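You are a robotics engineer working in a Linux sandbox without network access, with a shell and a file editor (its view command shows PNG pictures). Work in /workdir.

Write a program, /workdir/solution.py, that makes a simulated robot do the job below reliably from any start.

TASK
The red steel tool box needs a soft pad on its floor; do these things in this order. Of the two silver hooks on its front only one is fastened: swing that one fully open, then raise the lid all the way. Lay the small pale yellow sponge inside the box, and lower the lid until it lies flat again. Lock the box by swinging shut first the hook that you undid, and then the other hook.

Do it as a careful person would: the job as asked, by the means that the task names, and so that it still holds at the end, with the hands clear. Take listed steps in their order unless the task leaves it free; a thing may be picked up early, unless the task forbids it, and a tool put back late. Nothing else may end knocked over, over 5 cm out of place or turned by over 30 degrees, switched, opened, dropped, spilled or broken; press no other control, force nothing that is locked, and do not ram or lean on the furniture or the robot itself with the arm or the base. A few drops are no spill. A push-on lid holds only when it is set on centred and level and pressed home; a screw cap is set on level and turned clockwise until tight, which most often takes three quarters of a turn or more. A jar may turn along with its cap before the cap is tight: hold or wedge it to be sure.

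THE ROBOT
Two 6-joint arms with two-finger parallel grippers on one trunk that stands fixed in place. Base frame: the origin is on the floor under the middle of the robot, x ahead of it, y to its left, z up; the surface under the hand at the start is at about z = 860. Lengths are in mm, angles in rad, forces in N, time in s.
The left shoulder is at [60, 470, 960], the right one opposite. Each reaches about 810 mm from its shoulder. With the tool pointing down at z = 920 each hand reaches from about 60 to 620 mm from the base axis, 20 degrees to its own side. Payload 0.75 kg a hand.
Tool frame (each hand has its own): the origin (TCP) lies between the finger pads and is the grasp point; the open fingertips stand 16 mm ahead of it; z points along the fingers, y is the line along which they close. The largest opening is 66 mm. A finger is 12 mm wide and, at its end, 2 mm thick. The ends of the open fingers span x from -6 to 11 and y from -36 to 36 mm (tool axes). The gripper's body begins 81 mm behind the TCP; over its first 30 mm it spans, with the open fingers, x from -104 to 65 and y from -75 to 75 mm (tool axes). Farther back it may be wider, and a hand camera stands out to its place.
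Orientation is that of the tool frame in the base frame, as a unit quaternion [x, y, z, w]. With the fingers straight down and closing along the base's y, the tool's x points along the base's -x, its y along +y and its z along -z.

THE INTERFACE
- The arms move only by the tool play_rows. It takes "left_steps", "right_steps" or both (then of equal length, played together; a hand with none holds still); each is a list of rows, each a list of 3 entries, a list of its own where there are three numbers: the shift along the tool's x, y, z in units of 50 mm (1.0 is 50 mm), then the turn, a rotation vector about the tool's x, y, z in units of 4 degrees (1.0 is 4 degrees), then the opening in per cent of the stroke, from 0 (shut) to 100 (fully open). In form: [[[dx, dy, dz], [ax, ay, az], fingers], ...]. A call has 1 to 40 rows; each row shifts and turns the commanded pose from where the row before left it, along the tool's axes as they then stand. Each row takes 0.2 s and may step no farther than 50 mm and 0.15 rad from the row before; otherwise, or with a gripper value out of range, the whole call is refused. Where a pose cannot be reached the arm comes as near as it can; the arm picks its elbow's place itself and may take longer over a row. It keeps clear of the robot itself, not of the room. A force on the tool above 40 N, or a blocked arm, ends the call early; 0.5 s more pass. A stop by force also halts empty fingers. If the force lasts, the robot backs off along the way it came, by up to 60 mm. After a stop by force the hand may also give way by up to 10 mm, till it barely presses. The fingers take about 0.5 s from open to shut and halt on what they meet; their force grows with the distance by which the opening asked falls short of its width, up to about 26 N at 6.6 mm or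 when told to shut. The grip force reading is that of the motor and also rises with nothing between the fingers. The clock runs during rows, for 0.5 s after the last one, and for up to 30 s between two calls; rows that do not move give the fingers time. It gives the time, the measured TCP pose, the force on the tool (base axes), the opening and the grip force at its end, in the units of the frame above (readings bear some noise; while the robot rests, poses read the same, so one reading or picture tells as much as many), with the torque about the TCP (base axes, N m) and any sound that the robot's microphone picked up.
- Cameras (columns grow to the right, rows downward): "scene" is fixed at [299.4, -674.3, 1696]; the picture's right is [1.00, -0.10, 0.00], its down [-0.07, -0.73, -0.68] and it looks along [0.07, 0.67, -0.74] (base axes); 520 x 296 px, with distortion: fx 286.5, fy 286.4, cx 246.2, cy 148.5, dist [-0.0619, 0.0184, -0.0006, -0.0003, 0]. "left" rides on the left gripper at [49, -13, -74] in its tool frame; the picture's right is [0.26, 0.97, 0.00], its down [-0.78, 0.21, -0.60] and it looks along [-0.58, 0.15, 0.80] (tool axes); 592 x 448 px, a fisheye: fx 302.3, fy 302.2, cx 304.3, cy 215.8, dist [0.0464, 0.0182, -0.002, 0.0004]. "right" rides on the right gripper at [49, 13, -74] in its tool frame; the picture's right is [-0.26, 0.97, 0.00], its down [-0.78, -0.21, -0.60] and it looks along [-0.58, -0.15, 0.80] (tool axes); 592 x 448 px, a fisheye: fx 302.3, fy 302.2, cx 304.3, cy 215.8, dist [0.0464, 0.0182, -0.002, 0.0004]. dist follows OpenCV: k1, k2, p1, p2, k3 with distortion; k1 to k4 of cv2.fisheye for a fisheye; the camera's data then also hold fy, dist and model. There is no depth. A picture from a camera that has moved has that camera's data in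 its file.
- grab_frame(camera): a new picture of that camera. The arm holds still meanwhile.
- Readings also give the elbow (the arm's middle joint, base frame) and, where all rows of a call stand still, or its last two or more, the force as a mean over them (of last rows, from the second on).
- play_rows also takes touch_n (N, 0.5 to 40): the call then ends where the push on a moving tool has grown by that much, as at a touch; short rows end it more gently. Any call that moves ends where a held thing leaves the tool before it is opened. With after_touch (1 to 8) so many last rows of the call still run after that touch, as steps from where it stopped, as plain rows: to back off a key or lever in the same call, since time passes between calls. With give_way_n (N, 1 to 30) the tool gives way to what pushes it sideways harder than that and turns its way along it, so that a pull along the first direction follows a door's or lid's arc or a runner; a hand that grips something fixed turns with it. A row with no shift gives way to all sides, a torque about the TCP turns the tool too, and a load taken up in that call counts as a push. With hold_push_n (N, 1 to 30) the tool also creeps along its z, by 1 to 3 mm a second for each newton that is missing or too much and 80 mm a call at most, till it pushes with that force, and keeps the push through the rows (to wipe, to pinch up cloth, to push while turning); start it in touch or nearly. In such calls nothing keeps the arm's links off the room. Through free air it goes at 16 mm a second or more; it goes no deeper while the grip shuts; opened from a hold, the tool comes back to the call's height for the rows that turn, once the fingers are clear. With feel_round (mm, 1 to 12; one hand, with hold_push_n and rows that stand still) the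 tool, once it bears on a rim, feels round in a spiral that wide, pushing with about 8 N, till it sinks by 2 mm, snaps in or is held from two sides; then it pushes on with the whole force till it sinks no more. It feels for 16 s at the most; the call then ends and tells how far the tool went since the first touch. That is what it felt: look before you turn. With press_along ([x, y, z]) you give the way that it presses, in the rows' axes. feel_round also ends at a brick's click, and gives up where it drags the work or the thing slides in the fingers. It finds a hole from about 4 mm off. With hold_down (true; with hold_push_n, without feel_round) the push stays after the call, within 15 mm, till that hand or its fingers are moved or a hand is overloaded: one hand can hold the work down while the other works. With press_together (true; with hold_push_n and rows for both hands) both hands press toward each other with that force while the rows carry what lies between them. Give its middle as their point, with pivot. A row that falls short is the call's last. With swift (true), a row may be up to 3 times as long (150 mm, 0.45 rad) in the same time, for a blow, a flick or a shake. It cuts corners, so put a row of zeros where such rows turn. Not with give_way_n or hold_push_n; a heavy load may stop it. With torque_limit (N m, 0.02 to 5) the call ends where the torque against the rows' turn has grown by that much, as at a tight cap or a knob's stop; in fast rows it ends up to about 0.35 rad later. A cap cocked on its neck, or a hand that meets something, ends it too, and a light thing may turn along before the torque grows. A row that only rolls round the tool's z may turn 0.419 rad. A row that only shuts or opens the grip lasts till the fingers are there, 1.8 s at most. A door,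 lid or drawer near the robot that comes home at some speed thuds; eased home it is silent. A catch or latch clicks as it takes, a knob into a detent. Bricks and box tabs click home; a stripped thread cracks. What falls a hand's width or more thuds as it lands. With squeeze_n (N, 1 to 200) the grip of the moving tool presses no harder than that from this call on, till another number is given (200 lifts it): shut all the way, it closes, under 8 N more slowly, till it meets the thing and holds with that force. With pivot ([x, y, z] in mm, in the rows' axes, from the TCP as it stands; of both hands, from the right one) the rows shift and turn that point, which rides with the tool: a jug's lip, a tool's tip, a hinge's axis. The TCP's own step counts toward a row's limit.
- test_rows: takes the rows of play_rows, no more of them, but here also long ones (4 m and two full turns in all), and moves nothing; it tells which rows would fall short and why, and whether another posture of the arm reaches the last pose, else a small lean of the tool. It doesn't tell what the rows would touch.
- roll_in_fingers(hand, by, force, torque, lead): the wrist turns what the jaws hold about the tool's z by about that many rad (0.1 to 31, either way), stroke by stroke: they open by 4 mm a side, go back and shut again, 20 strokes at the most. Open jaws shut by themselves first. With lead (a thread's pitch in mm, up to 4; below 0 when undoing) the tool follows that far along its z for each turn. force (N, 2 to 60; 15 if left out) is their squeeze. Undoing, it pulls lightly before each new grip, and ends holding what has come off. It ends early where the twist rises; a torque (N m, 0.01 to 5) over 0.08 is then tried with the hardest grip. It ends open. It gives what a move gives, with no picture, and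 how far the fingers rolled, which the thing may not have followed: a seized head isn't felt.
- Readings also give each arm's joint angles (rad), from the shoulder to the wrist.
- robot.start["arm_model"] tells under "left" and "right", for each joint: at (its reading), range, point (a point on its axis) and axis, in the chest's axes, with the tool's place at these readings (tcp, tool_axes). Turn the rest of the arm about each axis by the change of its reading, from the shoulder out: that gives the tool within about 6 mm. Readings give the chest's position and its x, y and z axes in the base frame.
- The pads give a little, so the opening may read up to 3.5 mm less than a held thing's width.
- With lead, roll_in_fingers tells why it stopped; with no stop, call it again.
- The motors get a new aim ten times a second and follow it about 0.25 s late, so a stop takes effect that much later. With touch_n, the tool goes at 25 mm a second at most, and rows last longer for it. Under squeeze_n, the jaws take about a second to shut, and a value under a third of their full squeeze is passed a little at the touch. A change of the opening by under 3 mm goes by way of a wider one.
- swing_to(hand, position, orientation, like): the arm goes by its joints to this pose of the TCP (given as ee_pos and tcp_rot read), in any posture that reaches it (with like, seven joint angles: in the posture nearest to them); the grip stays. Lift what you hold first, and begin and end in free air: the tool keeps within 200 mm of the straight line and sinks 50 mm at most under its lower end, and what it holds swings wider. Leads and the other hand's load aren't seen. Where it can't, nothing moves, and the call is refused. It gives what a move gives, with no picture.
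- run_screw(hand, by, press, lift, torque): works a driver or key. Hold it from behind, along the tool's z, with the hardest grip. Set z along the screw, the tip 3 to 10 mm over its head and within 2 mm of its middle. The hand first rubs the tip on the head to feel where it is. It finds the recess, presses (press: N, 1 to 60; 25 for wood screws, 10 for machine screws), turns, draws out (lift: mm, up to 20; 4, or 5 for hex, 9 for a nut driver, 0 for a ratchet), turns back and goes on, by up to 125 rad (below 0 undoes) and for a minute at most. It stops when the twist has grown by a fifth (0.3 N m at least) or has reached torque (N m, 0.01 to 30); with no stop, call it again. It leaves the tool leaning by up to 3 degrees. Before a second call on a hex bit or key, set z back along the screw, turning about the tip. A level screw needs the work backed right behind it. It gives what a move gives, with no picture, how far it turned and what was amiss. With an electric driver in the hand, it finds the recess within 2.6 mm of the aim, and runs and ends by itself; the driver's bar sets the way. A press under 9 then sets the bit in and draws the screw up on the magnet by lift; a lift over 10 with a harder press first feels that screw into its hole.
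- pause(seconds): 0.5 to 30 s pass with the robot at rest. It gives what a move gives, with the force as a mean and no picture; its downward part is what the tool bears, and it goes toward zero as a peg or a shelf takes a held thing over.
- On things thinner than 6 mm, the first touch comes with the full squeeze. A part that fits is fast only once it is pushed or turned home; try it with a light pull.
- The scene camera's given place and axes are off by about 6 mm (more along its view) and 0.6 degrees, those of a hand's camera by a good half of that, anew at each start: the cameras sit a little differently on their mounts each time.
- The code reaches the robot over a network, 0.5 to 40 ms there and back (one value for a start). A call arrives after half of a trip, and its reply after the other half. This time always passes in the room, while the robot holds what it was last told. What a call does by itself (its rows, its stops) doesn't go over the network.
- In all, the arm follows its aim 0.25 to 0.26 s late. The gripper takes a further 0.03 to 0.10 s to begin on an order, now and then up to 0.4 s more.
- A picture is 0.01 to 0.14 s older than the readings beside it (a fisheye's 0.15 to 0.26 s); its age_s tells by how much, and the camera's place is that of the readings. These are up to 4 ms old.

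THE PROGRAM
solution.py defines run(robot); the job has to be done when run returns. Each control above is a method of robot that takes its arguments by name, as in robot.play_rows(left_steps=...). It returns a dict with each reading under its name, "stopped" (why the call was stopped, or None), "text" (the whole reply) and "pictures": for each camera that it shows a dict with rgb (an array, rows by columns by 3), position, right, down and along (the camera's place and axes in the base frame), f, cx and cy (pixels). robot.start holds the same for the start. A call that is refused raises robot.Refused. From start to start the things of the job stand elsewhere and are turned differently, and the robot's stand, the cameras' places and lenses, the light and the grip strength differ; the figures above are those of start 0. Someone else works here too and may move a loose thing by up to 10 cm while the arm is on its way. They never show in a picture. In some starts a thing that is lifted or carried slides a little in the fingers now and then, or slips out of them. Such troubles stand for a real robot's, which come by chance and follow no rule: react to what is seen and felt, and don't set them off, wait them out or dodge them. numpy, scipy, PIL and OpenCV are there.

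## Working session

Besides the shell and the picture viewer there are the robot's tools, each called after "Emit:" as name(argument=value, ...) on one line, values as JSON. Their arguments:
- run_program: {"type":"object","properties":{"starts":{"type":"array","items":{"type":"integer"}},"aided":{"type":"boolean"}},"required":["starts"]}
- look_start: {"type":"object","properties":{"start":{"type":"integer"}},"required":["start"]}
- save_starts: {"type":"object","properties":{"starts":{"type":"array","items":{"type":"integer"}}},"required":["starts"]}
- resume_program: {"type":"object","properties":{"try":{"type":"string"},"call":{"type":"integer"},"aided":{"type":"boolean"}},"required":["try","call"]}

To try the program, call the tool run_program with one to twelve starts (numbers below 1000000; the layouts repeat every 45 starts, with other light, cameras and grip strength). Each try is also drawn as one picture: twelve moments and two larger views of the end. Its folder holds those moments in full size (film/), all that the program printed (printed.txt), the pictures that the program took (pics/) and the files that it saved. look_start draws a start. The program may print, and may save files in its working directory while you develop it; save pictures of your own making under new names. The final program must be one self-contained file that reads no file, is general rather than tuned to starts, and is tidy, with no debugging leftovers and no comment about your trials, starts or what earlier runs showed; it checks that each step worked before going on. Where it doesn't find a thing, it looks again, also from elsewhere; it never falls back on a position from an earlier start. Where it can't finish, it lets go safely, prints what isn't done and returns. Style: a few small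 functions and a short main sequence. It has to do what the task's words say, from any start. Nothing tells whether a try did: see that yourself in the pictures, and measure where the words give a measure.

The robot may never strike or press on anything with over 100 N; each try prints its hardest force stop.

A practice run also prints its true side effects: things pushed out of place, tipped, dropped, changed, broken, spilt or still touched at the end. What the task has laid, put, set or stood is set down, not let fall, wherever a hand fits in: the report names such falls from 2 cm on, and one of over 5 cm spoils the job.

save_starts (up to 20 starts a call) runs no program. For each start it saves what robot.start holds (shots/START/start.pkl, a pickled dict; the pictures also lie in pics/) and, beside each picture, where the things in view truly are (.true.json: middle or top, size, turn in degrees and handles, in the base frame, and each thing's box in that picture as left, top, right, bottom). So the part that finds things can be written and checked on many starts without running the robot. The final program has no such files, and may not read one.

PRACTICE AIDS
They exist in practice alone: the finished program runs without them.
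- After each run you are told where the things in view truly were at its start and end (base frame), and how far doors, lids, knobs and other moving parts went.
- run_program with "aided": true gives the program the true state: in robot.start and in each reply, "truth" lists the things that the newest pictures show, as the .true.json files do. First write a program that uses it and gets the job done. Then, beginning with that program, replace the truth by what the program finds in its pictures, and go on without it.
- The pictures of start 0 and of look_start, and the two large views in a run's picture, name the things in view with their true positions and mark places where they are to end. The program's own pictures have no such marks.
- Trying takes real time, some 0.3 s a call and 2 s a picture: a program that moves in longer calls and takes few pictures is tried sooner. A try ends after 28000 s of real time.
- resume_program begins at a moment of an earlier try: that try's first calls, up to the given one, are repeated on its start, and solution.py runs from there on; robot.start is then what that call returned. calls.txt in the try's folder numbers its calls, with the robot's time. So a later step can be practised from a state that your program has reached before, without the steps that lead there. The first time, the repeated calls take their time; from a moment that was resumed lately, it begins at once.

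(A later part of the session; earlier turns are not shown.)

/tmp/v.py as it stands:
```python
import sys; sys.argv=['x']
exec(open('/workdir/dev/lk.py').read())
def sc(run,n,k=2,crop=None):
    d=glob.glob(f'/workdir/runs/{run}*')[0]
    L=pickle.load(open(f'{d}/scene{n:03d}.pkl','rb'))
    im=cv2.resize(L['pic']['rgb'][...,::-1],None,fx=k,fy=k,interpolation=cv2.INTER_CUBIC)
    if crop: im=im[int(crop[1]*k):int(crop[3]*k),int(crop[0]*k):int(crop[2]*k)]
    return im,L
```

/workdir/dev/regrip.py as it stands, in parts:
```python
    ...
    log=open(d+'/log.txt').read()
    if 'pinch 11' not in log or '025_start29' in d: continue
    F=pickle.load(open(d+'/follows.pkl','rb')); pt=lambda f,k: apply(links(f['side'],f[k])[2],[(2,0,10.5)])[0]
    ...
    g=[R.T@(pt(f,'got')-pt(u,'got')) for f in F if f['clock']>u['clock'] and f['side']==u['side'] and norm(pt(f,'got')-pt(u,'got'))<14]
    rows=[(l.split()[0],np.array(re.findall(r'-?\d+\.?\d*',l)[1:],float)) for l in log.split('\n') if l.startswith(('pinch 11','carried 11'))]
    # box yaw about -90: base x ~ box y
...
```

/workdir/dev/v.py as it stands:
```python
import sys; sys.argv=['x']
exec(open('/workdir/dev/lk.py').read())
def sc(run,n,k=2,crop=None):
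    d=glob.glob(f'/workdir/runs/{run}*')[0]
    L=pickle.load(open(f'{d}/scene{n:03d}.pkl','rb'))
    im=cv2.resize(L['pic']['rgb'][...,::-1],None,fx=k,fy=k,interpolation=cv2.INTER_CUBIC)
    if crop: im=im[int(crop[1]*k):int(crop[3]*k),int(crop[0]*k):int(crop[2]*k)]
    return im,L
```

Emit:
run_program(starts=[74,79,80,81,82,83,84,85,86,87,88,89])

```text
start 74: the program ran to its end; ended at 525 s after 215 calls; force stops 0; side effects: none; picture: runs/031_start74/film.png
truly, at the start (base frame, mm): left tool box latch middle [399.0, 236.0, 974.0], turned to 0.0 degrees (shut 0.0, open 60.0); tool box lid middle [519.0, 134.0, 1017.0], turned to -0.0 degrees (shut 0.0, open 105.0); waxing sponge middle [400.0, -120.0, 874.0]; tool box middle [521.0, 134.0, 922.0], turned -84.0 degrees; right tool box latch middle [429.0, -25.0, 955.0], turned to 60.0 degrees (shut 0.0, open 60.0); drill direction switch middle [559.0, -379.0, 1024.0], slid to 5.0 (shut -5.0, open 5.0); cordless drill middle [564.0, -379.0, 998.0], turned 82.0 degrees; drill trigger middle [567.0, -357.0, 1015.0], slid to -0.0 (shut 0.0, open 8.0); drill chuck middle [578.0, -281.0, 1058.0], turned to 0.0 degrees (shut 0.0, open 360.0); drill battery middle [564.0, -374.0, 884.0], turned 82.0 degrees; ball-peen hammer middle [582.0, -648.0, 873.0], turned 86.0 degrees
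truly, at the end (base frame, mm): left tool box latch middle [402.0, 240.0, 974.0], turned to 0.1 degrees (shut 0.0, open 60.0); tool box lid middle [522.0, 139.0, 1017.0], turned to -0.0 degrees (shut 0.0, open 105.0); tool box middle [524.0, 139.0, 922.0], turned -83.0 degrees; right tool box latch middle [430.0, 2.0, 974.0], turned to 0.1 degrees (shut 0.0, open 60.0)
truly, parts that move: left tool box latch turns from 0 (shut) to 60 (open) degrees: 0 at the start, 0 to 60 on the way, 0.1 at the end; tool box lid turns from 0 (shut) to 105 (open) degrees: -0 at the start, -0 to 105 on the way, -0 at the end; right tool box latch turns from 0 (shut) to 60 (open) degrees: 60 at the start, -0 to 60 on the way, 0.1 at the end; drill direction switch slides from -5 (shut) to 5 (open) mm: 5 at the start, 5 to 5 on the way, 5 at the end; drill trigger slides from 0 (shut) to 8 (open) mm: -0 at the start, -0 to -0 on the way, -0 at the end; drill chuck turns from 0 (shut) to 360 (open) degrees: 0 at the start, 0 to 0 on the way, 0 at the end; drill battery release latch turns from 0 (shut) to 14 (open) degrees: -0 at the start, -0 to -0 on the way, -0 at the end

start 79: the program ran to its end; ended at 601 s after 247 calls; force stops 0; side effects: none; picture: runs/031_start79/film.png
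truly, at the start (base frame, mm): left tool box latch middle [645.0, -138.0, 974.0], turned to 0.0 degrees (shut 0.0, open 60.0); tool box lid middle [554.0, -9.0, 1017.0], turned to -0.0 degrees (shut 0.0, open 105.0); waxing sponge middle [450.0, -270.0, 874.0]; tool box middle [552.0, -9.0, 922.0], turned 82.0 degrees; right tool box latch middle [681.0, 122.0, 955.0], turned to 60.0 degrees (shut 0.0, open 60.0); drill direction switch middle [609.0, -529.0, 1024.0], slid to 5.0 (shut -5.0, open 5.0); drill chuck middle [628.0, -431.0, 1058.0], turned to 0.0 degrees (shut 0.0, open 360.0); drill trigger middle [617.0, -507.0, 1015.0], slid to -0.0 (shut 0.0, open 8.0); cordless drill middle [614.0, -529.0, 998.0], turned 82.0 degrees; drill battery middle [614.0, -524.0, 884.0], turned 82.0 degrees; drill battery release latch middle [622.0, -468.0, 886.0], turned to -0.0 degrees (shut 0.0, open 14.0); wooden vee block middle [615.0, 430.0, 876.0], turned -86.0 degrees; steel bench block middle [630.0, 570.0, 870.0], turned -97.0 degrees
truly, at the end (base frame, mm): left tool box latch middle [652.0, -130.0, 974.0], turned to 0.1 degrees (shut 0.0, open 60.0); tool box lid middle [556.0, -6.0, 1017.0], turned to -0.0 degrees (shut 0.0, open 105.0); tool box middle [553.0, -6.0, 922.0], turned 85.0 degrees; right tool box latch middle [674.0, 108.0, 974.0], turned to 0.1 degrees (shut 0.0, open 60.0)
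truly, parts that move: left tool box latch turns from 0 (shut) to 60 (open) degrees: 0 at the start, 0 to 60 on the way, 0.1 at the end; tool box lid turns from 0 (shut) to 105 (open) degrees: -0 at the start, -0 to 105 on the way, -0 at the end; right tool box latch turns from 0 (shut) to 60 (open) degrees: 60 at the start, -0 to 60 on the way, 0.1 at the end; drill direction switch slides from -5 (shut) to 5 (open) mm: 5 at the start, 5 to 5 on the way, 5 at the end; drill chuck turns from 0 (shut) to 360 (open) degrees: 0 at the start, 0 to 0 on the way, 0 at the end; drill trigger slides from 0 (shut) to 8 (open) mm: -0 at the start, -0 to -0 on the way, -0 at the end; drill battery release latch turns from 0 (shut) to 14 (open) degrees: -0 at the start, -0 to -0 on the way, -0 at the end; broom head bristles turns from 0 (shut) to 28 (open) degrees: 0.1 at the start, 0.1 to 0.1 on the way, 0.1 at the end

start 80: the program ran to its end; ended at 509 s after 189 calls; force stops 1, the hardest at 40 N; side effects: none; picture: runs/031_start80/film.png
truly, at the start (base frame, mm): left tool box latch middle [366.0, 189.0, 974.0], turned to 0.0 degrees (shut 0.0, open 60.0); tool box lid middle [476.0, 76.0, 1017.0], turned to -0.0 degrees (shut 0.0, open 105.0); waxing sponge middle [350.0, -270.0, 874.0]; tool box middle [478.0, 76.0, 922.0], turned -89.0 degrees; right tool box latch middle [372.0, -74.0, 955.0], turned to 60.0 degrees (shut 0.0, open 60.0); drill chuck middle [528.0, -431.0, 1058.0], turned to 0.0 degrees (shut 0.0, open 360.0); drill direction switch middle [509.0, -529.0, 1024.0], slid to 5.0 (shut -5.0, open 5.0); drill trigger middle [517.0, -507.0, 1015.0], slid to -0.0 (shut 0.0, open 8.0); cordless drill middle [514.0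, -529.0, 998.0], turned 82.0 degrees; drill battery release latch middle [522.0, -468.0, 886.0], turned to -0.0 degrees (shut 0.0, open 14.0); drill battery middle [514.0, -524.0, 884.0], turned 82.0 degrees; centre punch middle [595.0, -385.0, 865.0], turned -102.0 degrees; ball-peen hammer middle [532.0, -798.0, 873.0], turned 86.0 degrees
truly, at the end (base frame, mm): left tool box latch middle [362.0, 184.0, 974.0], turned to 0.1 degrees (shut 0.0, open 60.0); tool box lid middle [472.0, 72.0, 1017.0], turned to -0.0 degrees (shut 0.0, open 105.0); tool box middle [474.0, 72.0, 922.0], turned -89.0 degrees; right tool box latch middle [367.0, -55.0, 974.0], turned to 0.0 degrees (shut 0.0, open 60.0); drill chuck middle [528.0, -431.0, 1058.0], turned to 0.0 degrees (shut 0.0, open 360.0); drill direction switch middle [509.0, -529.0, 1024.0], slid to 5.0 (shut -5.0, open 5.0); drill trigger middle [517.0, -507.0, 1015.0], slid to -0.0 (shut 0.0, open 8.0); cordless drill middle [514.0, -529.0, 998.0], turned 82.0 degrees
truly, parts that move: left tool box latch turns from 0 (shut) to 60 (open) degrees: 0 at the start, 0 to 60 on the way, 0.1 at the end; tool box lid turns from 0 (shut) to 105 (open) degrees: -0 at the start, -0 to 105 on the way, -0 at the end; right tool box latch turns from 0 (shut) to 60 (open) degrees: 60 at the start, -0 to 60 on the way, 0 at the end; drill chuck turns from 0 (shut) to 360 (open) degrees: 0 at the start, 0 to 0 on the way, 0 at the end; drill direction switch slides from -5 (shut) to 5 (open) mm: 5 at the start, 5 to 5 on the way, 5 at the end; drill trigger slides from 0 (shut) to 8 (open) mm: -0 at the start, -0 to -0 on the way, -0 at the end; drill battery release latch turns from 0 (shut) to 14 (open) degrees: -0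 at the start, -0 to -0 on the way, -0 at the end

start 81: the program ran to its end; ended at 581 s after 243 calls; force stops 0; side effects: none; picture: runs/031_start81/film.png
truly, at the start (base frame, mm): left tool box latch middle [579.0, -90.0, 974.0], turned to 0.0 degrees (shut 0.0, open 60.0); tool box lid middle [486.0, 37.0, 1017.0], turned to -0.0 degrees (shut 0.0, open 105.0); waxing sponge middle [350.0, -220.0, 874.0]; tool box middle [484.0, 37.0, 922.0], turned 83.0 degrees; right tool box latch middle [610.0, 171.0, 955.0], turned to 60.0 degrees (shut 0.0, open 60.0); drill direction switch middle [509.0, -479.0, 1024.0], slid to 5.0 (shut -5.0, open 5.0); cordless drill middle [514.0, -479.0, 998.0], turned 82.0 degrees; drill trigger middle [517.0, -457.0, 1015.0], slid to -0.0 (shut 0.0, open 8.0); drill chuck middle [528.0, -381.0, 1058.0], turned to 0.0 degrees (shut 0.0, open 360.0); drill battery middle [514.0, -474.0, 884.0], turned 82.0 degrees; drill battery release latch middle [522.0, -418.0, 886.0], turned to -0.0 degrees (shut 0.0, open 14.0); wooden vee block middle [515.0, 480.0, 876.0], turned -86.0 degrees; steel bench block middle [530.0, 620.0, 870.0], turned -97.0 degrees; ball-peen hammer middle [532.0, -748.0, 873.0], turned 86.0 degrees; centre punch middle [595.0, -335.0, 865.0], turned -102.0 degrees
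truly, at the end (base frame, mm): left tool box latch middle [586.0, -86.0, 974.0], turned to 0.1 degrees (shut 0.0, open 60.0); tool box lid middle [489.0, 38.0, 1017.0], turned to -0.0 degrees (shut 0.0, open 105.0); tool box middle [487.0, 39.0, 922.0], turned 85.0 degrees; right tool box latch middle [607.0, 153.0, 974.0], turned to 0.1 degrees (shut 0.0, open 60.0); drill chuck middle [528.0, -381.0, 1058.0], turned to 0.0 degrees (shut 0.0, open 360.0); drill direction switch middle [509.0, -479.0, 1024.0], slid to 5.0 (shut -5.0, open 5.0); drill trigger middle [517.0, -457.0, 1015.0], slid to -0.0 (shut 0.0, open 8.0); cordless drill middle [514.0, -479.0, 998.0], turned 82.0 degrees
truly, parts that move: left tool box latch turns from 0 (shut) to 60 (open) degrees: 0 at the start, 0 to 60 on the way, 0.1 at the end; tool box lid turns from 0 (shut) to 105 (open) degrees: -0 at the start, -0 to 105 on the way, -0 at the end; right tool box latch turns from 0 (shut) to 60 (open) degrees: 60 at the start, -0 to 60 on the way, 0.1 at the end; drill direction switch slides from -5 (shut) to 5 (open) mm: 5 at the start, 5 to 5 on the way, 5 at the end; drill trigger slides from 0 (shut) to 8 (open) mm: -0 at the start, -0 to -0 on the way, -0 at the end; drill chuck turns from 0 (shut) to 360 (open) degrees: 0 at the start, 0 to 0 on the way, 0 at the end; drill battery release latch turns from 0 (shut) to 14 (open) degrees: -0 at the start, -0 to -0 on the way, -0 at the end; broom head bristles turns from 0 (shut) to 28 (open) degrees: 0.1 at the start, 0.1 to 0.1 on the way, 0.1 at the end

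start 82: the program ran to its end; ended at 438 s after 163 calls; force stops 0; side effects: none; picture: runs/031_start82/film.png
truly, at the start (base frame, mm): left tool box latch middle [384.0, 250.0, 974.0], turned to 0.0 degrees (shut 0.0, open 60.0); tool box lid middle [466.0, 116.0, 1017.0], turned to -0.0 degrees (shut 0.0, open 105.0); waxing sponge middle [350.0, -170.0, 874.0]; tool box middle [468.0, 116.0, 922.0], turned -102.0 degrees; right tool box latch middle [331.0, -7.0, 955.0], turned to 60.0 degrees (shut 0.0, open 60.0); drill direction switch middle [509.0, -429.0, 1024.0], slid to 5.0 (shut -5.0, open 5.0); cordless drill middle [514.0, -429.0, 998.0], turned 82.0 degrees; drill trigger middle [517.0, -407.0, 1015.0], slid to -0.0 (shut 0.0, open 8.0); drill chuck middle [528.0, -331.0, 1058.0], turned to 0.0 degrees (shut 0.0, open 360.0); drill battery middle [514.0, -424.0, 884.0], turned 82.0 degrees; wooden vee block middle [515.0, 530.0, 876.0], turned -86.0 degrees; drill battery release latch middle [522.0, -368.0, 886.0], turned to -0.0 degrees (shut 0.0, open 14.0); ball-peen hammer middle [532.0, -698.0, 873.0], turned 86.0 degrees; steel bench block middle [530.0, 670.0, 870.0], turned -97.0 degrees
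truly, at the end (base frame, mm): left tool box latch middle [378.0, 242.0, 974.0], turned to 0.1 degrees (shut 0.0, open 60.0); tool box lid middle [460.0, 108.0, 1017.0], turned to -0.0 degrees (shut 0.0, open 105.0); tool box middle [462.0, 107.0, 922.0], turned -102.0 degrees; right tool box latch middle [330.0, 7.0, 974.0], turned to 0.0 degrees (shut 0.0, open 60.0); drill chuck middle [528.0, -331.0, 1058.0], turned to 0.0 degrees (shut 0.0, open 360.0); drill direction switch middle [509.0, -429.0, 1024.0], slid to 5.0 (shut -5.0, open 5.0); drill trigger middle [517.0, -407.0, 1015.0], slid to -0.0 (shut 0.0, open 8.0); cordless drill middle [514.0, -429.0, 998.0], turned 82.0 degrees
truly, parts that move: left tool box latch turns from 0 (shut) to 60 (open) degrees: 0 at the start, 0 to 60 on the way, 0.1 at the end; tool box lid turns from 0 (shut) to 105 (open) degrees: -0 at the start, -0 to 105 on the way, -0 at the end; right tool box latch turns from 0 (shut) to 60 (open) degrees: 60 at the start, -0 to 60 on the way, 0 at the end; drill direction switch slides from -5 (shut) to 5 (open) mm: 5 at the start, 5 to 5 on the way, 5 at the end; drill trigger slides from 0 (shut) to 8 (open) mm: -0 at the start, -0 to -0 on the way, -0 at the end; drill chuck turns from 0 (shut) to 360 (open) degrees: 0 at the start, 0 to 0 on the way, 0 at the end; drill battery release latch turns from 0 (shut) to 14 (open) degrees: -0 at the start, -0 to -0 on the way, -0 at the end

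start 83: the program ran to its end; ended at 456 s after 160 calls; force stops 0; side effects: none; picture: runs/031_start83/film.png
truly, at the start (base frame, mm): left tool box latch middle [374.0, 224.0, 974.0], turned to 0.0 degrees (shut 0.0, open 60.0); tool box lid middle [480.0, 107.0, 1017.0], turned to -0.0 degrees (shut 0.0, open 105.0); waxing sponge middle [350.0, -170.0, 874.0]; tool box middle [482.0, 107.0, 922.0], turned -91.0 degrees; right tool box latch middle [370.0, -39.0, 955.0], turned to 60.0 degrees (shut 0.0, open 60.0); drill direction switch middle [509.0, -429.0, 1024.0], slid to 5.0 (shut -5.0, open 5.0); cordless drill middle [514.0, -429.0, 998.0], turned 82.0 degrees; drill trigger middle [517.0, -407.0, 1015.0], slid to -0.0 (shut 0.0, open 8.0); drill chuck middle [528.0, -331.0, 1058.0], turned to 0.0 degrees (shut 0.0, open 360.0); drill battery middle [514.0, -424.0, 884.0], turned 82.0 degrees; wooden vee block middle [515.0, 530.0, 876.0], turned -86.0 degrees; ball-peen hammer middle [532.0, -698.0, 873.0], turned 86.0 degrees; steel bench block middle [530.0, 670.0, 870.0], turned -97.0 degrees
truly, at the end (base frame, mm): left tool box latch middle [370.0, 217.0, 974.0], turned to 0.1 degrees (shut 0.0, open 60.0); tool box lid middle [475.0, 99.0, 1017.0], turned to -0.0 degrees (shut 0.0, open 105.0); tool box middle [477.0, 99.0, 922.0], turned -91.0 degrees; right tool box latch middle [365.0, -23.0, 974.0], turned to 0.0 degrees (shut 0.0, open 60.0); drill direction switch middle [509.0, -429.0, 1024.0], slid to 5.0 (shut -5.0, open 5.0); cordless drill middle [514.0, -429.0, 998.0], turned 82.0 degrees; drill trigger middle [517.0, -407.0, 1015.0], slid to -0.0 (shut 0.0, open 8.0)
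truly, parts that move: left tool box latch turns from 0 (shut) to 60 (open) degrees: 0 at the start, 0 to 60 on the way, 0.1 at the end; tool box lid turns from 0 (shut) to 105 (open) degrees: -0 at the start, -0 to 105 on the way, -0 at the end; right tool box latch turns from 0 (shut) to 60 (open) degrees: 60 at the start, -0 to 60 on the way, 0 at the end; drill direction switch slides from -5 (shut) to 5 (open) mm: 5 at the start, 5 to 5 on the way, 5 at the end; drill trigger slides from 0 (shut) to 8 (open) mm: -0 at the start, -0 to -0 on the way, -0 at the end; drill chuck turns from 0 (shut) to 360 (open) degrees: 0 at the start, 0 to 0 on the way, 0 at the end; drill battery release latch turns from 0 (shut) to 14 (open) degrees: -0 at the start, -0 to -0 on the way, -0 at the end

start 84: the program ran to its end; ended at 498 s after 194 calls; force stops 0; side effects: none; picture: runs/031_start84/film.png
truly, at the start (base frame, mm): left tool box latch middle [379.0, 232.0, 974.0], turned to 0.0 degrees (shut 0.0, open 60.0); tool box lid middle [486.0, 116.0, 1017.0], turned to -0.0 degrees (shut 0.0, open 105.0); waxing sponge middle [350.0, -70.0, 874.0]; tool box middle [488.0, 116.0, 922.0], turned -90.0 degrees; right tool box latch middle [377.0, -31.0, 955.0], turned to 60.0 degrees (shut 0.0, open 60.0); cordless drill middle [514.0, -329.0, 998.0], turned 82.0 degrees; drill trigger middle [517.0, -307.0, 1015.0], slid to -0.0 (shut 0.0, open 8.0); drill chuck middle [528.0, -231.0, 1058.0], turned to 0.0 degrees (shut 0.0, open 360.0); ball-peen hammer middle [532.0, -598.0, 873.0], turned 86.0 degrees; drill battery middle [514.0, -324.0, 884.0], turned 82.0 degrees; wooden vee block middle [515.0, 630.0, 876.0], turned -86.0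 degrees; drill battery release latch middle [522.0, -268.0, 886.0], turned to -0.0 degrees (shut 0.0, open 14.0); soapstone stick middle [620.0, -540.0, 862.0], turned -75.0 degrees
truly, at the end (base frame, mm): left tool box latch middle [382.0, 234.0, 974.0], turned to 0.1 degrees (shut 0.0, open 60.0); tool box lid middle [490.0, 121.0, 1017.0], turned to -0.0 degrees (shut 0.0, open 105.0); tool box middle [492.0, 121.0, 922.0], turned -89.0 degrees; right tool box latch middle [384.0, -6.0, 974.0], turned to 0.0 degrees (shut 0.0, open 60.0); drill direction switch middle [509.0, -329.0, 1024.0], slid to 5.0 (shut -5.0, open 5.0); cordless drill middle [514.0, -329.0, 998.0], turned 82.0 degrees; drill trigger middle [517.0, -307.0, 1015.0], slid to -0.0 (shut 0.0, open 8.0); drill chuck middle [528.0, -231.0, 1058.0], turned to 0.0 degrees (shut 0.0, open 360.0); wooden vee block middle [515.0, 630.0, 876.0], turned -86.0 degrees
truly, parts that move: left tool box latch turns from 0 (shut) to 60 (open) degrees: 0 at the start, 0 to 60 on the way, 0.1 at the end; tool box lid turns from 0 (shut) to 105 (open) degrees: -0 at the start, -0 to 105 on the way, -0 at the end; right tool box latch turns from 0 (shut) to 60 (open) degrees: 60 at the start, -0 to 60 on the way, 0 at the end; drill trigger slides from 0 (shut) to 8 (open) mm: -0 at the start, -0 to -0 on the way, -0 at the end; drill chuck turns from 0 (shut) to 360 (open) degrees: 0 at the start, 0 to 0 on the way, 0 at the end; drill battery release latch turns from 0 (shut) to 14 (open) degrees: -0 at the start, -0 to -0 on the way, -0 at the end; drill direction switch slides from -5 (shut) to 5 (open) mm: 5 at the start, 5 to 5 on the way, 5 at the end

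start 85: the program ran to its end; ended at 568 s after 245 calls; force stops 0; side effects: none; picture: runs/031_start85/film.png
truly, at the start (base frame, mm): left tool box latch middle [571.0, 14.0, 974.0], turned to 0.0 degrees (shut 0.0, open 60.0); tool box lid middle [462.0, 128.0, 1017.0], turned to -0.0 degrees (shut 0.0, open 105.0); waxing sponge middle [350.0, -120.0, 874.0]; tool box middle [460.0, 128.0, 922.0], turned 91.0 degrees; right tool box latch middle [568.0, 277.0, 955.0], turned to 60.0 degrees (shut 0.0, open 60.0); drill direction switch middle [509.0, -379.0, 1024.0], slid to 5.0 (shut -5.0, open 5.0); cordless drill middle [514.0, -379.0, 998.0], turned 82.0 degrees; drill trigger middle [517.0, -357.0, 1015.0], slid to -0.0 (shut 0.0, open 8.0); drill chuck middle [528.0, -281.0, 1058.0], turned to 0.0 degrees (shut 0.0, open 360.0); drill battery middle [514.0, -374.0, 884.0], turned 82.0 degrees; ball-peen hammer middle [532.0, -648.0, 873.0], turned 86.0 degrees; drill battery release latch middle [522.0, -318.0, 886.0], turned to -0.0 degrees (shut 0.0, open 14.0)
truly, at the end (base frame, mm): left tool box latch middle [571.0, 15.0, 974.0], turned to 0.1 degrees (shut 0.0, open 60.0); tool box lid middle [463.0, 129.0, 1017.0], turned to -0.0 degrees (shut 0.0, open 105.0); tool box middle [461.0, 129.0, 922.0], turned 90.0 degrees; right tool box latch middle [570.0, 255.0, 974.0], turned to 0.0 degrees (shut 0.0, open 60.0); drill direction switch middle [509.0, -379.0, 1024.0], slid to 5.0 (shut -5.0, open 5.0); drill chuck middle [528.0, -281.0, 1058.0], turned to 0.0 degrees (shut 0.0, open 360.0); cordless drill middle [514.0, -379.0, 998.0], turned 82.0 degrees; drill trigger middle [517.0, -357.0, 1015.0],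 slid to -0.0 (shut 0.0, open 8.0)
truly, parts that move: left tool box latch turns from 0 (shut) to 60 (open) degrees: 0 at the start, 0 to 60 on the way, 0.1 at the end; tool box lid turns from 0 (shut) to 105 (open) degrees: -0 at the start, -0 to 105 on the way, -0 at the end; right tool box latch turns from 0 (shut) to 60 (open) degrees: 60 at the start, -0 to 60 on the way, 0 at the end; drill direction switch slides from -5 (shut) to 5 (open) mm: 5 at the start, 5 to 5 on the way, 5 at the end; drill trigger slides from 0 (shut) to 8 (open) mm: -0 at the start, -0 to -0 on the way, -0 at the end; drill chuck turns from 0 (shut) to 360 (open) degrees: 0 at the start, 0 to 0 on the way, 0 at the end; drill battery release latch turns from 0 (shut) to 14 (open) degrees: -0 at the start, -0 to -0 on the way, -0 at the end; broom head bristles turns from 0 (shut) to 28 (open) degrees: 0.1 at the start, 0.1 to 0.1 on the way, 0.1 at the end

start 86: the program ran to its end; ended at 543 s after 219 calls; force stops 0; side effects: none; picture: runs/031_start86/film.png
truly, at the start (base frame, mm): left tool box latch middle [631.0, -127.0, 974.0], turned to 0.0 degrees (shut 0.0, open 60.0); tool box lid middle [526.0, -10.0, 1017.0], turned to -0.0 degrees (shut 0.0, open 105.0); waxing sponge middle [400.0, -320.0, 874.0]; tool box middle [524.0, -10.0, 922.0], turned 89.0 degrees; right tool box latch middle [637.0, 136.0, 955.0], turned to 60.0 degrees (shut 0.0, open 60.0); drill chuck middle [578.0, -481.0, 1058.0], turned to 0.0 degrees (shut 0.0, open 360.0); drill direction switch middle [559.0, -579.0, 1024.0], slid to 5.0 (shut -5.0, open 5.0); drill trigger middle [567.0, -557.0, 1015.0], slid to -0.0 (shut 0.0, open 8.0); cordless drill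 middle [564.0, -579.0, 998.0], turned 82.0 degrees; drill battery release latch middle [572.0, -518.0, 886.0], turned to -0.0 degrees (shut 0.0, open 14.0); drill battery middle [564.0, -574.0, 884.0], turned 82.0 degrees; wooden vee block middle [565.0, 380.0, 876.0], turned -86.0 degrees; steel bench block middle [580.0, 520.0, 870.0], turned -97.0 degrees
truly, at the end (base frame, mm): left tool box latch middle [624.0, -122.0, 974.0], turned to 0.1 degrees (shut 0.0, open 60.0); tool box lid middle [523.0, -2.0, 1017.0], turned to -0.0 degrees (shut 0.0, open 105.0); tool box middle [521.0, -2.0, 922.0], turned 87.0 degrees; right tool box latch middle [636.0, 117.0, 974.0], turned to 0.0 degrees (shut 0.0, open 60.0)
truly, parts that move: left tool box latch turns from 0 (shut) to 60 (open) degrees: 0 at the start, 0 to 60 on the way, 0.1 at the end; tool box lid turns from 0 (shut) to 105 (open) degrees: -0 at the start, -0 to 105 on the way, -0 at the end; right tool box latch turns from 0 (shut) to 60 (open) degrees: 60 at the start, -0 to 60 on the way, 0 at the end; drill chuck turns from 0 (shut) to 360 (open) degrees: 0 at the start, 0 to 0 on the way, 0 at the end; drill direction switch slides from -5 (shut) to 5 (open) mm: 5 at the start, 5 to 5 on the way, 5 at the end; drill trigger slides from 0 (shut) to 8 (open) mm: -0 at the start, -0 to -0 on the way, -0 at the end; drill battery release latch turns from 0 (shut) to 14 (open) degrees: -0 at the start, -0 to -0 on the way, -0 at the end; broom head bristles turns from 0 (shut) to 28 (open) degrees: 0.1 at the start, 0.1 to 0.1 on the way, 0.1 at the end

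start 87: the program ran to its end; ended at 508 s after 212 calls; force stops 0; side effects: none; picture: runs/031_start87/film.png
truly, at the start (base frame, mm): left tool box latch middle [360.0, 244.0, 974.0], turned to 0.0 degrees (shut 0.0, open 60.0); tool box lid middle [470.0, 131.0, 1017.0], turned to -0.0 degrees (shut 0.0, open 105.0); waxing sponge middle [350.0, -120.0, 874.0]; tool box middle [472.0, 131.0, 922.0], turned -89.0 degrees; right tool box latch middle [365.0, -19.0, 955.0], turned to 60.0 degrees (shut 0.0, open 60.0); cordless drill middle [514.0, -379.0, 998.0], turned 82.0 degrees; drill chuck middle [528.0, -281.0, 1058.0], turned to 0.0 degrees (shut 0.0, open 360.0); drill battery middle [514.0, -374.0, 884.0], turned 82.0 degrees; ball-peen hammer middle [532.0, -648.0, 873.0], turned 86.0 degrees; drill battery release latch middle [522.0, -318.0, 886.0], turned to -0.0 degrees (shut 0.0, open 14.0)
truly, at the end (base frame, mm): left tool box latch middle [363.0, 245.0, 974.0], turned to 0.1 degrees (shut 0.0, open 60.0); tool box lid middle [474.0, 134.0, 1017.0], turned to -0.0 degrees (shut 0.0, open 105.0); tool box middle [477.0, 134.0, 922.0], turned -88.0 degrees; right tool box latch middle [372.0, 5.0, 974.0], turned to 0.0 degrees (shut 0.0, open 60.0); drill direction switch middle [509.0, -379.0, 1024.0], slid to 5.0 (shut -5.0, open 5.0); drill chuck middle [528.0, -281.0, 1058.0], turned to 0.0 degrees (shut 0.0, open 360.0); cordless drill middle [514.0, -379.0, 998.0], turned 82.0 degrees; drill trigger middle [517.0, -357.0, 1015.0], slid to -0.0 (shut 0.0, open 8.0)
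truly, parts that move: left tool box latch turns from 0 (shut) to 60 (open) degrees: 0 at the start, 0 to 60 on the way, 0.1 at the end; tool box lid turns from 0 (shut) to 105 (open) degrees: -0 at the start, -0 to 105 on the way, -0 at the end; right tool box latch turns from 0 (shut) to 60 (open) degrees: 60 at the start, -0 to 60 on the way, 0 at the end; drill chuck turns from 0 (shut) to 360 (open) degrees: 0 at the start, 0 to 0 on the way, 0 at the end; drill battery release latch turns from 0 (shut) to 14 (open) degrees: -0 at the start, -0 to -0 on the way, -0 at the end; drill direction switch slides from -5 (shut) to 5 (open) mm: 5 at the start, 5 to 5 on the way, 5 at the end; drill trigger slides from 0 (shut) to 8 (open) mm: -0 at the start, -0 to -0 on the way, -0 at the end

start 88: the program ran to its end; ended at 532 s after 214 calls; force stops 0; side effects: none; picture: runs/031_start88/film.png
truly, at the start (base frame, mm): left tool box latch middle [588.0, -130.0, 974.0], turned to 0.0 degrees (shut 0.0, open 60.0); tool box lid middle [448.0, -58.0, 1017.0], turned to -0.0 degrees (shut 0.0, open 105.0); waxing sponge middle [350.0, -370.0, 874.0]; tool box middle [446.0, -59.0, 922.0], turned 110.0 degrees; right tool box latch middle [500.0, 117.0, 955.0], turned to 60.0 degrees (shut 0.0, open 60.0); drill chuck middle [528.0, -531.0, 1058.0], turned to 0.0 degrees (shut 0.0, open 360.0); drill trigger middle [517.0, -607.0, 1015.0], slid to -0.0 (shut 0.0, open 8.0); drill direction switch middle [509.0, -629.0, 1024.0], slid to 5.0 (shut -5.0, open 5.0); cordless drill middle [514.0, -629.0, 998.0], turned 82.0 degrees; drill battery release latch middle [522.0, -568.0, 886.0], turned to -0.0 degrees (shut 0.0, open 14.0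); steel bench block middle [530.0, 470.0, 870.0], turned -97.0 degrees; drill battery middle [514.0, -624.0, 884.0], turned 82.0 degrees; wooden vee block middle [515.0, 330.0, 876.0], turned -86.0 degrees; centre punch middle [595.0, -485.0, 865.0], turned -102.0 degrees
truly, at the end (base frame, mm): left tool box latch middle [582.0, -125.0, 974.0], turned to 0.1 degrees (shut 0.0, open 60.0); tool box lid middle [443.0, -51.0, 1017.0], turned to -0.0 degrees (shut 0.0, open 105.0); tool box middle [441.0, -52.0, 922.0], turned 109.0 degrees; right tool box latch middle [504.0, 102.0, 974.0], turned to 0.0 degrees (shut 0.0, open 60.0); drill chuck middle [528.0, -531.0, 1058.0], turned to 0.0 degrees (shut 0.0, open 360.0)
truly, parts that move: left tool box latch turns from 0 (shut) to 60 (open) degrees: 0 at the start, 0 to 60 on the way, 0.1 at the end; tool box lid turns from 0 (shut) to 105 (open) degrees: -0 at the start, -0 to 105 on the way, -0 at the end; right tool box latch turns from 0 (shut) to 60 (open) degrees: 60 at the start, -0 to 60 on the way, 0 at the end; drill chuck turns from 0 (shut) to 360 (open) degrees: 0 at the start, 0 to 0 on the way, 0 at the end; drill trigger slides from 0 (shut) to 8 (open) mm: -0 at the start, -0 to -0 on the way, -0 at the end; drill direction switch slides from -5 (shut) to 5 (open) mm: 5 at the start, 5 to 5 on the way, 5 at the end; drill battery release latch turns from 0 (shut) to 14 (open) degrees: -0 at the start, -0 to -0 on the way, -0 at the end; broom head bristles turns from 0 (shut) to 28 (open) degrees: 0.1 at the start, 0.1 to 0.1 on the way, 0.1 at the end

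start 89: the program ran to its end; ended at 447 s after 158 calls; force stops 0; side effects: none; picture: runs/031_start89/film.png
truly, at the start (base frame, mm): left tool box latch middle [383.0, 215.0, 974.0], turned to 0.0 degrees (shut 0.0, open 60.0); tool box lid middle [491.0, 100.0, 1017.0], turned to -0.0 degrees (shut 0.0, open 105.0); waxing sponge middle [350.0, -170.0, 874.0]; tool box middle [493.0, 100.0, 922.0], turned -90.0 degrees; right tool box latch middle [384.0, -48.0, 955.0], turned to 60.0 degrees (shut 0.0, open 60.0); drill direction switch middle [509.0, -429.0, 1024.0], slid to 5.0 (shut -5.0, open 5.0); cordless drill middle [514.0, -429.0, 998.0], turned 82.0 degrees; drill trigger middle [517.0, -407.0, 1015.0], slid to -0.0 (shut 0.0, open 8.0); drill chuck middle [528.0, -331.0, 1058.0], turned to 0.0 degrees (shut 0.0, open 360.0); drill battery middle [514.0, -424.0, 884.0], turned 82.0 degrees; drill battery release latch middle [522.0, -368.0, 886.0], turned to -0.0 degrees (shut 0.0, open 14.0); ball-peen hammer middle [532.0, -698.0, 873.0], turned 86.0 degrees
truly, at the end (base frame, mm): left tool box latch middle [377.0, 206.0, 974.0], turned to 0.1 degrees (shut 0.0, open 60.0); tool box lid middle [486.0, 92.0, 1017.0], turned to -0.0 degrees (shut 0.0, open 105.0); tool box middle [488.0, 92.0, 922.0], turned -89.0 degrees; right tool box latch middle [381.0, -34.0, 974.0], turned to 0.0 degrees (shut 0.0, open 60.0); drill direction switch middle [509.0, -429.0, 1024.0], slid to 5.0 (shut -5.0, open 5.0); cordless drill middle [514.0, -429.0, 998.0], turned 82.0 degrees; drill trigger middle [517.0, -407.0, 1015.0], slid to -0.0 (shut 0.0, open 8.0)
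truly, parts that move: left tool box latch turns from 0 (shut) to 60 (open) degrees: 0 at the start, 0 to 60 on the way, 0.1 at the end; tool box lid turns from 0 (shut) to 105 (open) degrees: -0 at the start, -0 to 105 on the way, -0 at the end; right tool box latch turns from 0 (shut) to 60 (open) degrees: 60 at the start, -0 to 60 on the way, 0 at the end; drill direction switch slides from -5 (shut) to 5 (open) mm: 5 at the start, 5 to 5 on the way, 5 at the end; drill trigger slides from 0 (shut) to 8 (open) mm: -0 at the start, -0 to -0 on the way, -0 at the end; drill chuck turns from 0 (shut) to 360 (open) degrees: 0 at the start, 0 to 0 on the way, 0 at the end; drill battery release latch turns from 0 (shut) to 14 (open) degrees: -0 at the start, -0 to -0 on the way, -0 at the end
```

```bash
cd /workdir && cp bak/final_023.py solution.py && python3 dev/sm.py 031 | grep -v -E 'mind|track' | cut -c1-130
```

```text
## 031_start74
   laysponginbox hover [12. -2. -0.  6.]
   shutotherhook sweep -2.6 -0.3 3.9 -0.1 -0.3 -1.1 -0.7 1.6 0.4 -2.0
   drawhandsback Done.
## 031_start79
   openfastehook look3 l 0/0 [ 0. -0.  0.] [-0. -0.  0.]
   openfastehook plan 1 1.07 566.0 [-
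   openfastehook plan 1 1.08 567.0 [-
   raiselid scene11 342/413 [ 2.7 -8.5  0.9]
   lowerlid sound 350.4 ['heard: thud']
   shuthookthatwa plan 1 1.19 582.0 [-
   shutotherhook plan 1 1.37 554.0 [-
   shutotherhook SHORT 441.7 ['left hand out of reach, approached as far as the arm can: row 7 (row 7: the arm is stretched; short
   shutotherhook SHORT 443.2 ['left hand out of reach, approached as far as the arm can: row 5 (row 5: joint 5 at its end (1 is at
   shutotherhook Setback, trying to shut the other hook: the left arm did not get to where it was sent
   shutotherhook survey 0.97 0 [365.5 310.6  91.2] 0.84
   shutotherhook sponge 0.34212962 [(array([602., 424., 160.]), 3)]
   shutotherhook plan 1 1.42 555.0 [-
   putboxback scene25 325/348 [-8.3  5.2  0.8]
   putboxback F 586.5 [27.9, -26.0, 3.0]
   drawhandsback Done.
## 031_start80
   lowerlid STOP 260.6 stopped in row 30 (left hand): the force on the tool passed its limit at 40 N (the readings are from after 
   lowerlid carried 9.9 [11.5 -0.4 33.8]
   lowerlid F 269.9 [-9.7, 8.7, 34.3]
   lowerlid F 271.0 [-9.9, 13.2, 34.2]
   lowerlid carried 9.9 [11.8 -0.1 30.7]
   lowerlid F 279.6 [-8.2, 10.1, 32.3]
   lowerlid carried 9.9 [11.8 -0.1 28.7]
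   lowerlid Setback, trying to lower the lid: the way was blocked
   lowerlid survey 0.98 105 [298.9  85.4 -89.3] 0.82
   drawhandsback Done.
## 031_start81
   drawhandsback Done.
## 031_start82
   putboxback pinch 6.7 [ 2.   1.1 -4.6]
   putboxback scene15 334/393 [ 9.5 -3.6  0.1]
   drawhandsback Done.
## 031_start83
   putboxback scene15 283/290 [ 8.  -4.8 -0.2]
   drawhandsback Done.
## 031_start84
   laysponginbox plan -1 0.84 537.0 [
   laysponginbox hover [ -2. -13.   0.  15.]
   drawhandsback Done.
## 031_start85
   drawhandsback Done.
## 031_start86
   openfastehook plan 1 0.95 561.0 [-
   openfastehook plan 1 0.95 561.0 [-
   shuthookthatwa pinch 7.6 [-1.7 -1.3 -4.2]
   shuthookthatwa plan 1 0.89 570.0 [-
   shutotherhook plan 1 1.02 540.0 [-
   drawhandsback Done.
## 031_start87
   laysponginbox plan 1 1.17 575.0 [
   shutotherhook sweep -3.6 0.5 1.4 0.9 0.4 -0.3 -0.4 -0.3 -1.0 -1.3
   drawhandsback Done.
## 031_start88
   laysponginbox plan -1 1.06 544.0 [
   shuthookthatwa sweep -3.5 2.9 -0.1 0.0 -0.7 -0.2 0.6 0.8 -0.1 -5.7
   shutotherhook sweep -5.6 1.7 0.9 -0.3 -1.0 -0.2 0.5 -0.2 -0.5 -2.2
   putboxback scene23 270/293 [ 8.   3.  -0.7]
   drawhandsback Done.
## 031_start89
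   putboxback pinch 7.2 [ 1.1  0.4 -4.1]
   drawhandsback Done.
```

```bash
cd /workdir && sed -n '/== raise/,/== lay/p;/== lower/,/== shut the hook/p' runs/031_start80/log.txt | cut -c1-150; sed -i "s/if 'pinch 11' not in log or/if not re.search('pinch 1[12]',log) or/; s/l.startswith(('pinch 11','carried 11'))/re.match('(pinch|carried) (1[012]|9.9)',l)/" dev/regrip.py; python3 dev/regrip.py 031 | cut -c1-220
```

```text
== raise the lid
plan 1 0.02 485.0 [ 0.    0.87 -0.5 ] [ 0.    0.87 -0.5 ]
  scene6 283/284 [-0.2 -0.1  0. ] 
  look8 l 94/110 [-0.1 -2.6  0.9] [-0.4  0.2  0.4]
  look9 l 79/101 [-0.4  0.6 -0.6] [ 0.2 -0.  -0.2]
   off [-0.1  2.9 -0.2]
  look10 l 76/101 [0.5 0.5 0.1] [ 0.2  0.1 -0.2]
   off [0.1 2.2 0.1]
  look11 l 81/100 [-0.1  0.7 -0.2] [ 0.2  0.2 -0.3]
   off [ 0.3  2.1 -1.4]
pinch 11.6 [ 0.6  1.9 -1.1]
carried 11.6 [2.1 1.1 0.8]
  scene7 318/385 [-1.2 -0.1 -0.2] 
  look12 l 54/54 [ 1.1  0.8 -2.7] [ 0.1 -0.6  0.2]
== lay the sponge in the box
== lower the lid
plan 1 0.07 485.0 [ 0.    0.87 -0.5 ] [ 0.    0.87 -0.5 ]
  scene8 318/385 [ 0.1  0.  -0. ] 
  look13 l 53/53 [0.1 0.3 0. ] [ 0.1 -0.   0. ]
  look14 l 44/47 [-0.2 -0.2 -0.3] [-0.   0.1 -0. ]
   off [ 0.7  1.6 -3.6]
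  look15 l 42/47 [-0.2 -0.2  0.2] [-0.1 -0.  -0. ]
   off [-1.3  1.5  0.5]
  look16 l 45/47 [ 0. -0. -0.] [-0.1 -0.   0. ]
   off [-1.   1.3  0.7]
pinch 11.4 [ 0.2  1.8 -1.2]
   STOP 260.6 stopped in row 30 (left hand): the force on the tool passed its limit at 40 N (the readings are from after the stop); the commanded pose
carried 9.9 [11.5 -0.4 33.8]
   F 269.9 [-9.7, 8.7, 34.3]
   F 271.0 [-9.9, 13.2, 34.2]
carried 9.9 [11.8 -0.1 30.7]
   F 279.6 [-8.2, 10.1, 32.3]
carried 9.9 [11.8 -0.1 28.7]
Setback, trying to lower the lid: the way was blocked
survey 0.98 105 [298.9  85.4 -89.3] 0.82
  look17 l 350/375 [-1.1  4.4 -0.8] [0.3 0.1 0.3]
  look18 r 266/305 [5.2 1.5 2.2] [ 1.1 -0.2  0.4]
sponge 0.93 [(array([303.,   4.,  79.]), 0)]
== lower the lid
plan 1 0.07 484.0 [ 0.    0.87 -0.5 ] [ 0.    0.87 -0.5 ]
  scene9 316/386 [ 0.4  0.  -0. ] 
  look19 l 52/52 [-1.5 -0.3  1.4] [ 0.  -0.4  0.1]
  look20 l 43/47 [-0.3 -0.3 -0. ] [-0.   0.1 -0. ]
   off [-1.5 -0.3 -1.4]
  look21 l 43/47 [-0.1 -0.1 -0.1] [-0.1  0.  -0. ]
   off [-1.1  0.4 -1.3]
  look22 l 45/47 [-0.1 -0.1  0. ] [-0. -0. -0.]
   off [-1.2  0.5 -0.9]
pinch 11.6 [-1.1  0.7 -2. ]
carried 11.6 [-0.   1.4  0.8]
  scene10 283/283 [1.  0.2 0.1] 
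  look23 l 97/112 [ 3.1 -3.6  2.4] [-0.5  0.1  0.4]
== shut the hook that was undone
031_start74   s 1 pinch0 [-0.1 -1.8  1.3] carried [-4.1 -1.5  3.6] pinch1 [ 0.4 -1.5 -1.6] regrip [[2.8, 1.3, 2.8]]
031_start80   s 1 pinch0 [ 0.6  1.9 -1.1] carried [2.1 1.1 0.8] pinch1 [-1.1  0.7 -2. ] regrip [[-0.4, -0.0, 1.8], [-3.5, 1.2, -0.1], [2.7, -0.2, -2.9]]
031_start82   s 1 pinch0 [ 0.2  0.8 -0.8] carried [ 0.9  4.2 -0.7] pinch1 [-1.5 -0.9 -2.9] regrip [[2.9, -2.7, 0.4]]
031_start83   s 1 pinch0 [0.5 1.  1.3] carried [0.4 2.8 3.8] pinch1 [-1.4 -1.   0.1] regrip [[1.7, -0.3, 0.7]]
031_start84   s 1 pinch0 [-0.3  1.9 -1.8] carried [-0.5  3.2 -3.7] pinch1 [-0.7 -0.5 -2.6] regrip [[2.5, -0.0, 0.6]]
031_start87   s 1 pinch0 [-0.2  1.7  0.8] carried [-2.2  3.9 -1.4] pinch1 [-0.8  0.2 -1. ] regrip [[3.2, -0.7, 1.0]]
031_start89   s 1 pinch0 [ 1.1  0.8 -0.6] carried [ 0.6  4.5 -2.6] pinch1 [-0.5  1.  -2.8] regrip [[3.2, -1.9, 1.8]]
```

```bash
cd /workdir && sed -n '/== lower/,/== put/p' runs/031_start79/log.txt | cut -c1-260
```

```text
== lower the lid
plan 1 0.02 506.0 [-0.26 -0.88 -0.41] [-0.26 -0.62 -0.74]
  scene14 382/448 [0. 0. 0.] 
  look19 l 131/139 [-0.3  0.  -0. ] [ 0.  -0.1 -0.1]
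  look20 l 92/92 [-0.2 -0.1  0.1] [-0.1 -0.1  0.2]
   off [-0.7 -1.2 -0.5]
pinch 7.5 [-0.  -2.2 -0. ]
   sound 350.4 ['heard: thud']
carried 6.1 [ 4.5  1.8 -3.2]
  scene15 338/413 [-0.4  0.3 -0.1] 
  look21 l 126/126 [-3.2  1.3 -0.3] [ 0.1  0.4 -0.1]
== shut the hook that was undone
plan 1 0.07 508.0 [-0.5  -0.3  -0.81] [-0.5  -0.3  -0.81]
  scene16 347/413 [-0.   0.2  0.1] 
  look22 l 134/134 [ 5.8  0.5 -0.3] [-0.3 -0.4  0.4]
  look23 l 117/119 [ 0.5 -0.   0. ] [ 0.1 -0.3  0.1]
   off [ 0.3 -1.2 -0.7]
pinch 9.4 [-2.  -1.  -0.7]
carried 9.4 [-0.2 -1.3  0.1]
  scene17 314/384 [ 1.1  1.5 -0.9] 
slid [276.  14.   2.] offset 0 got [277.2  15.   -0.9]
plan 1 1.19 582.0 [-0.39  0.37 -0.84] [-0.66  0.37 -0.66]
  scene18 302/384 [-0.1  0.2  0.1] 
  look24 l 145/149 [ 1.8  1.8 -0.3] [-0.5  0.2 -0.3]
   F 410.3 [28.7, -7.2, 2.8]
  look25 l 78/78 [-1.6  1.3 -0.4] [ 0.2 -0.3 -0.1]
   off [-1.3  0.1 -0.4]
   F 419.5 [28.2, -7.4, 2.7]
sweep -2.3 0.7 -1.1 0.0 0.2 -0.1 0.2 0.5 0.2 -1.6
pushed [ 5.6 -1.6 -3.2]
  scene19 323/408 [-0.4  0.1  0.2] 
  look26 l 166/202 [ 1.1 -3.9  1.2] [ 0.1  0.3 -0.2]
hook 0 0.08
== shut the other hook
plan 1 1.37 554.0 [-0.56  0.17 -0.81] [-0.7   0.17 -0.7 ]
   SHORT 441.7 ['left hand out of reach, approached as far as the arm can: row 7 (row 7: the arm is stretched; short by 13.0 mm and 0.052 rad)']
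   SHORT 443.2 ['left hand out of reach, approached as far as the arm can: row 5 (row 5: joint 5 at its end (1 is at the shoulder); short by 5.0 mm and 0.07 rad)']
Setback, trying to shut the other hook: the left arm did not get to where it was sent
survey 0.97 0 [365.5 310.6  91.2] 0.84
  look27 l 225/225 [ 1.2  3.  -2.9] [ 0.2 -0.1  0.3]
  look28 r 75/75 [-4.6 -4.7  8.1] [-0.2 -0.4 -0.1]
sponge 0.34212962 [(array([602., 424., 160.]), 3)]
== shut the other hook
plan 1 1.42 555.0 [-0.56  0.17 -0.81] [-0.7   0.17 -0.7 ]
  scene20 319/387 [-0.3 -0.1 -0. ] 
  look29 l 274/302 [-0.9  0.4 -0.7] [-0.7 -0.3  0.1]
  look30 l 184/214 [0.2 0.3 0.1] [ 0.1 -0.   0. ]
   off [-0.3 -0.4 -0.3]
sweep -0.8 -1.5 -0.2 -0.0 0.2 0.7 0.2 1.1 -0.4 -0.7
pushed [ 6.4 -0.7 -1.2]
  scene21 317/387 [ 0.2 -0.1 -0. ] 
  look31 l 244/286 [ 0.3 -0.9 -0.2] [ 0.   0.1 -0.1]
hook 1 0.36
== put the box back
```

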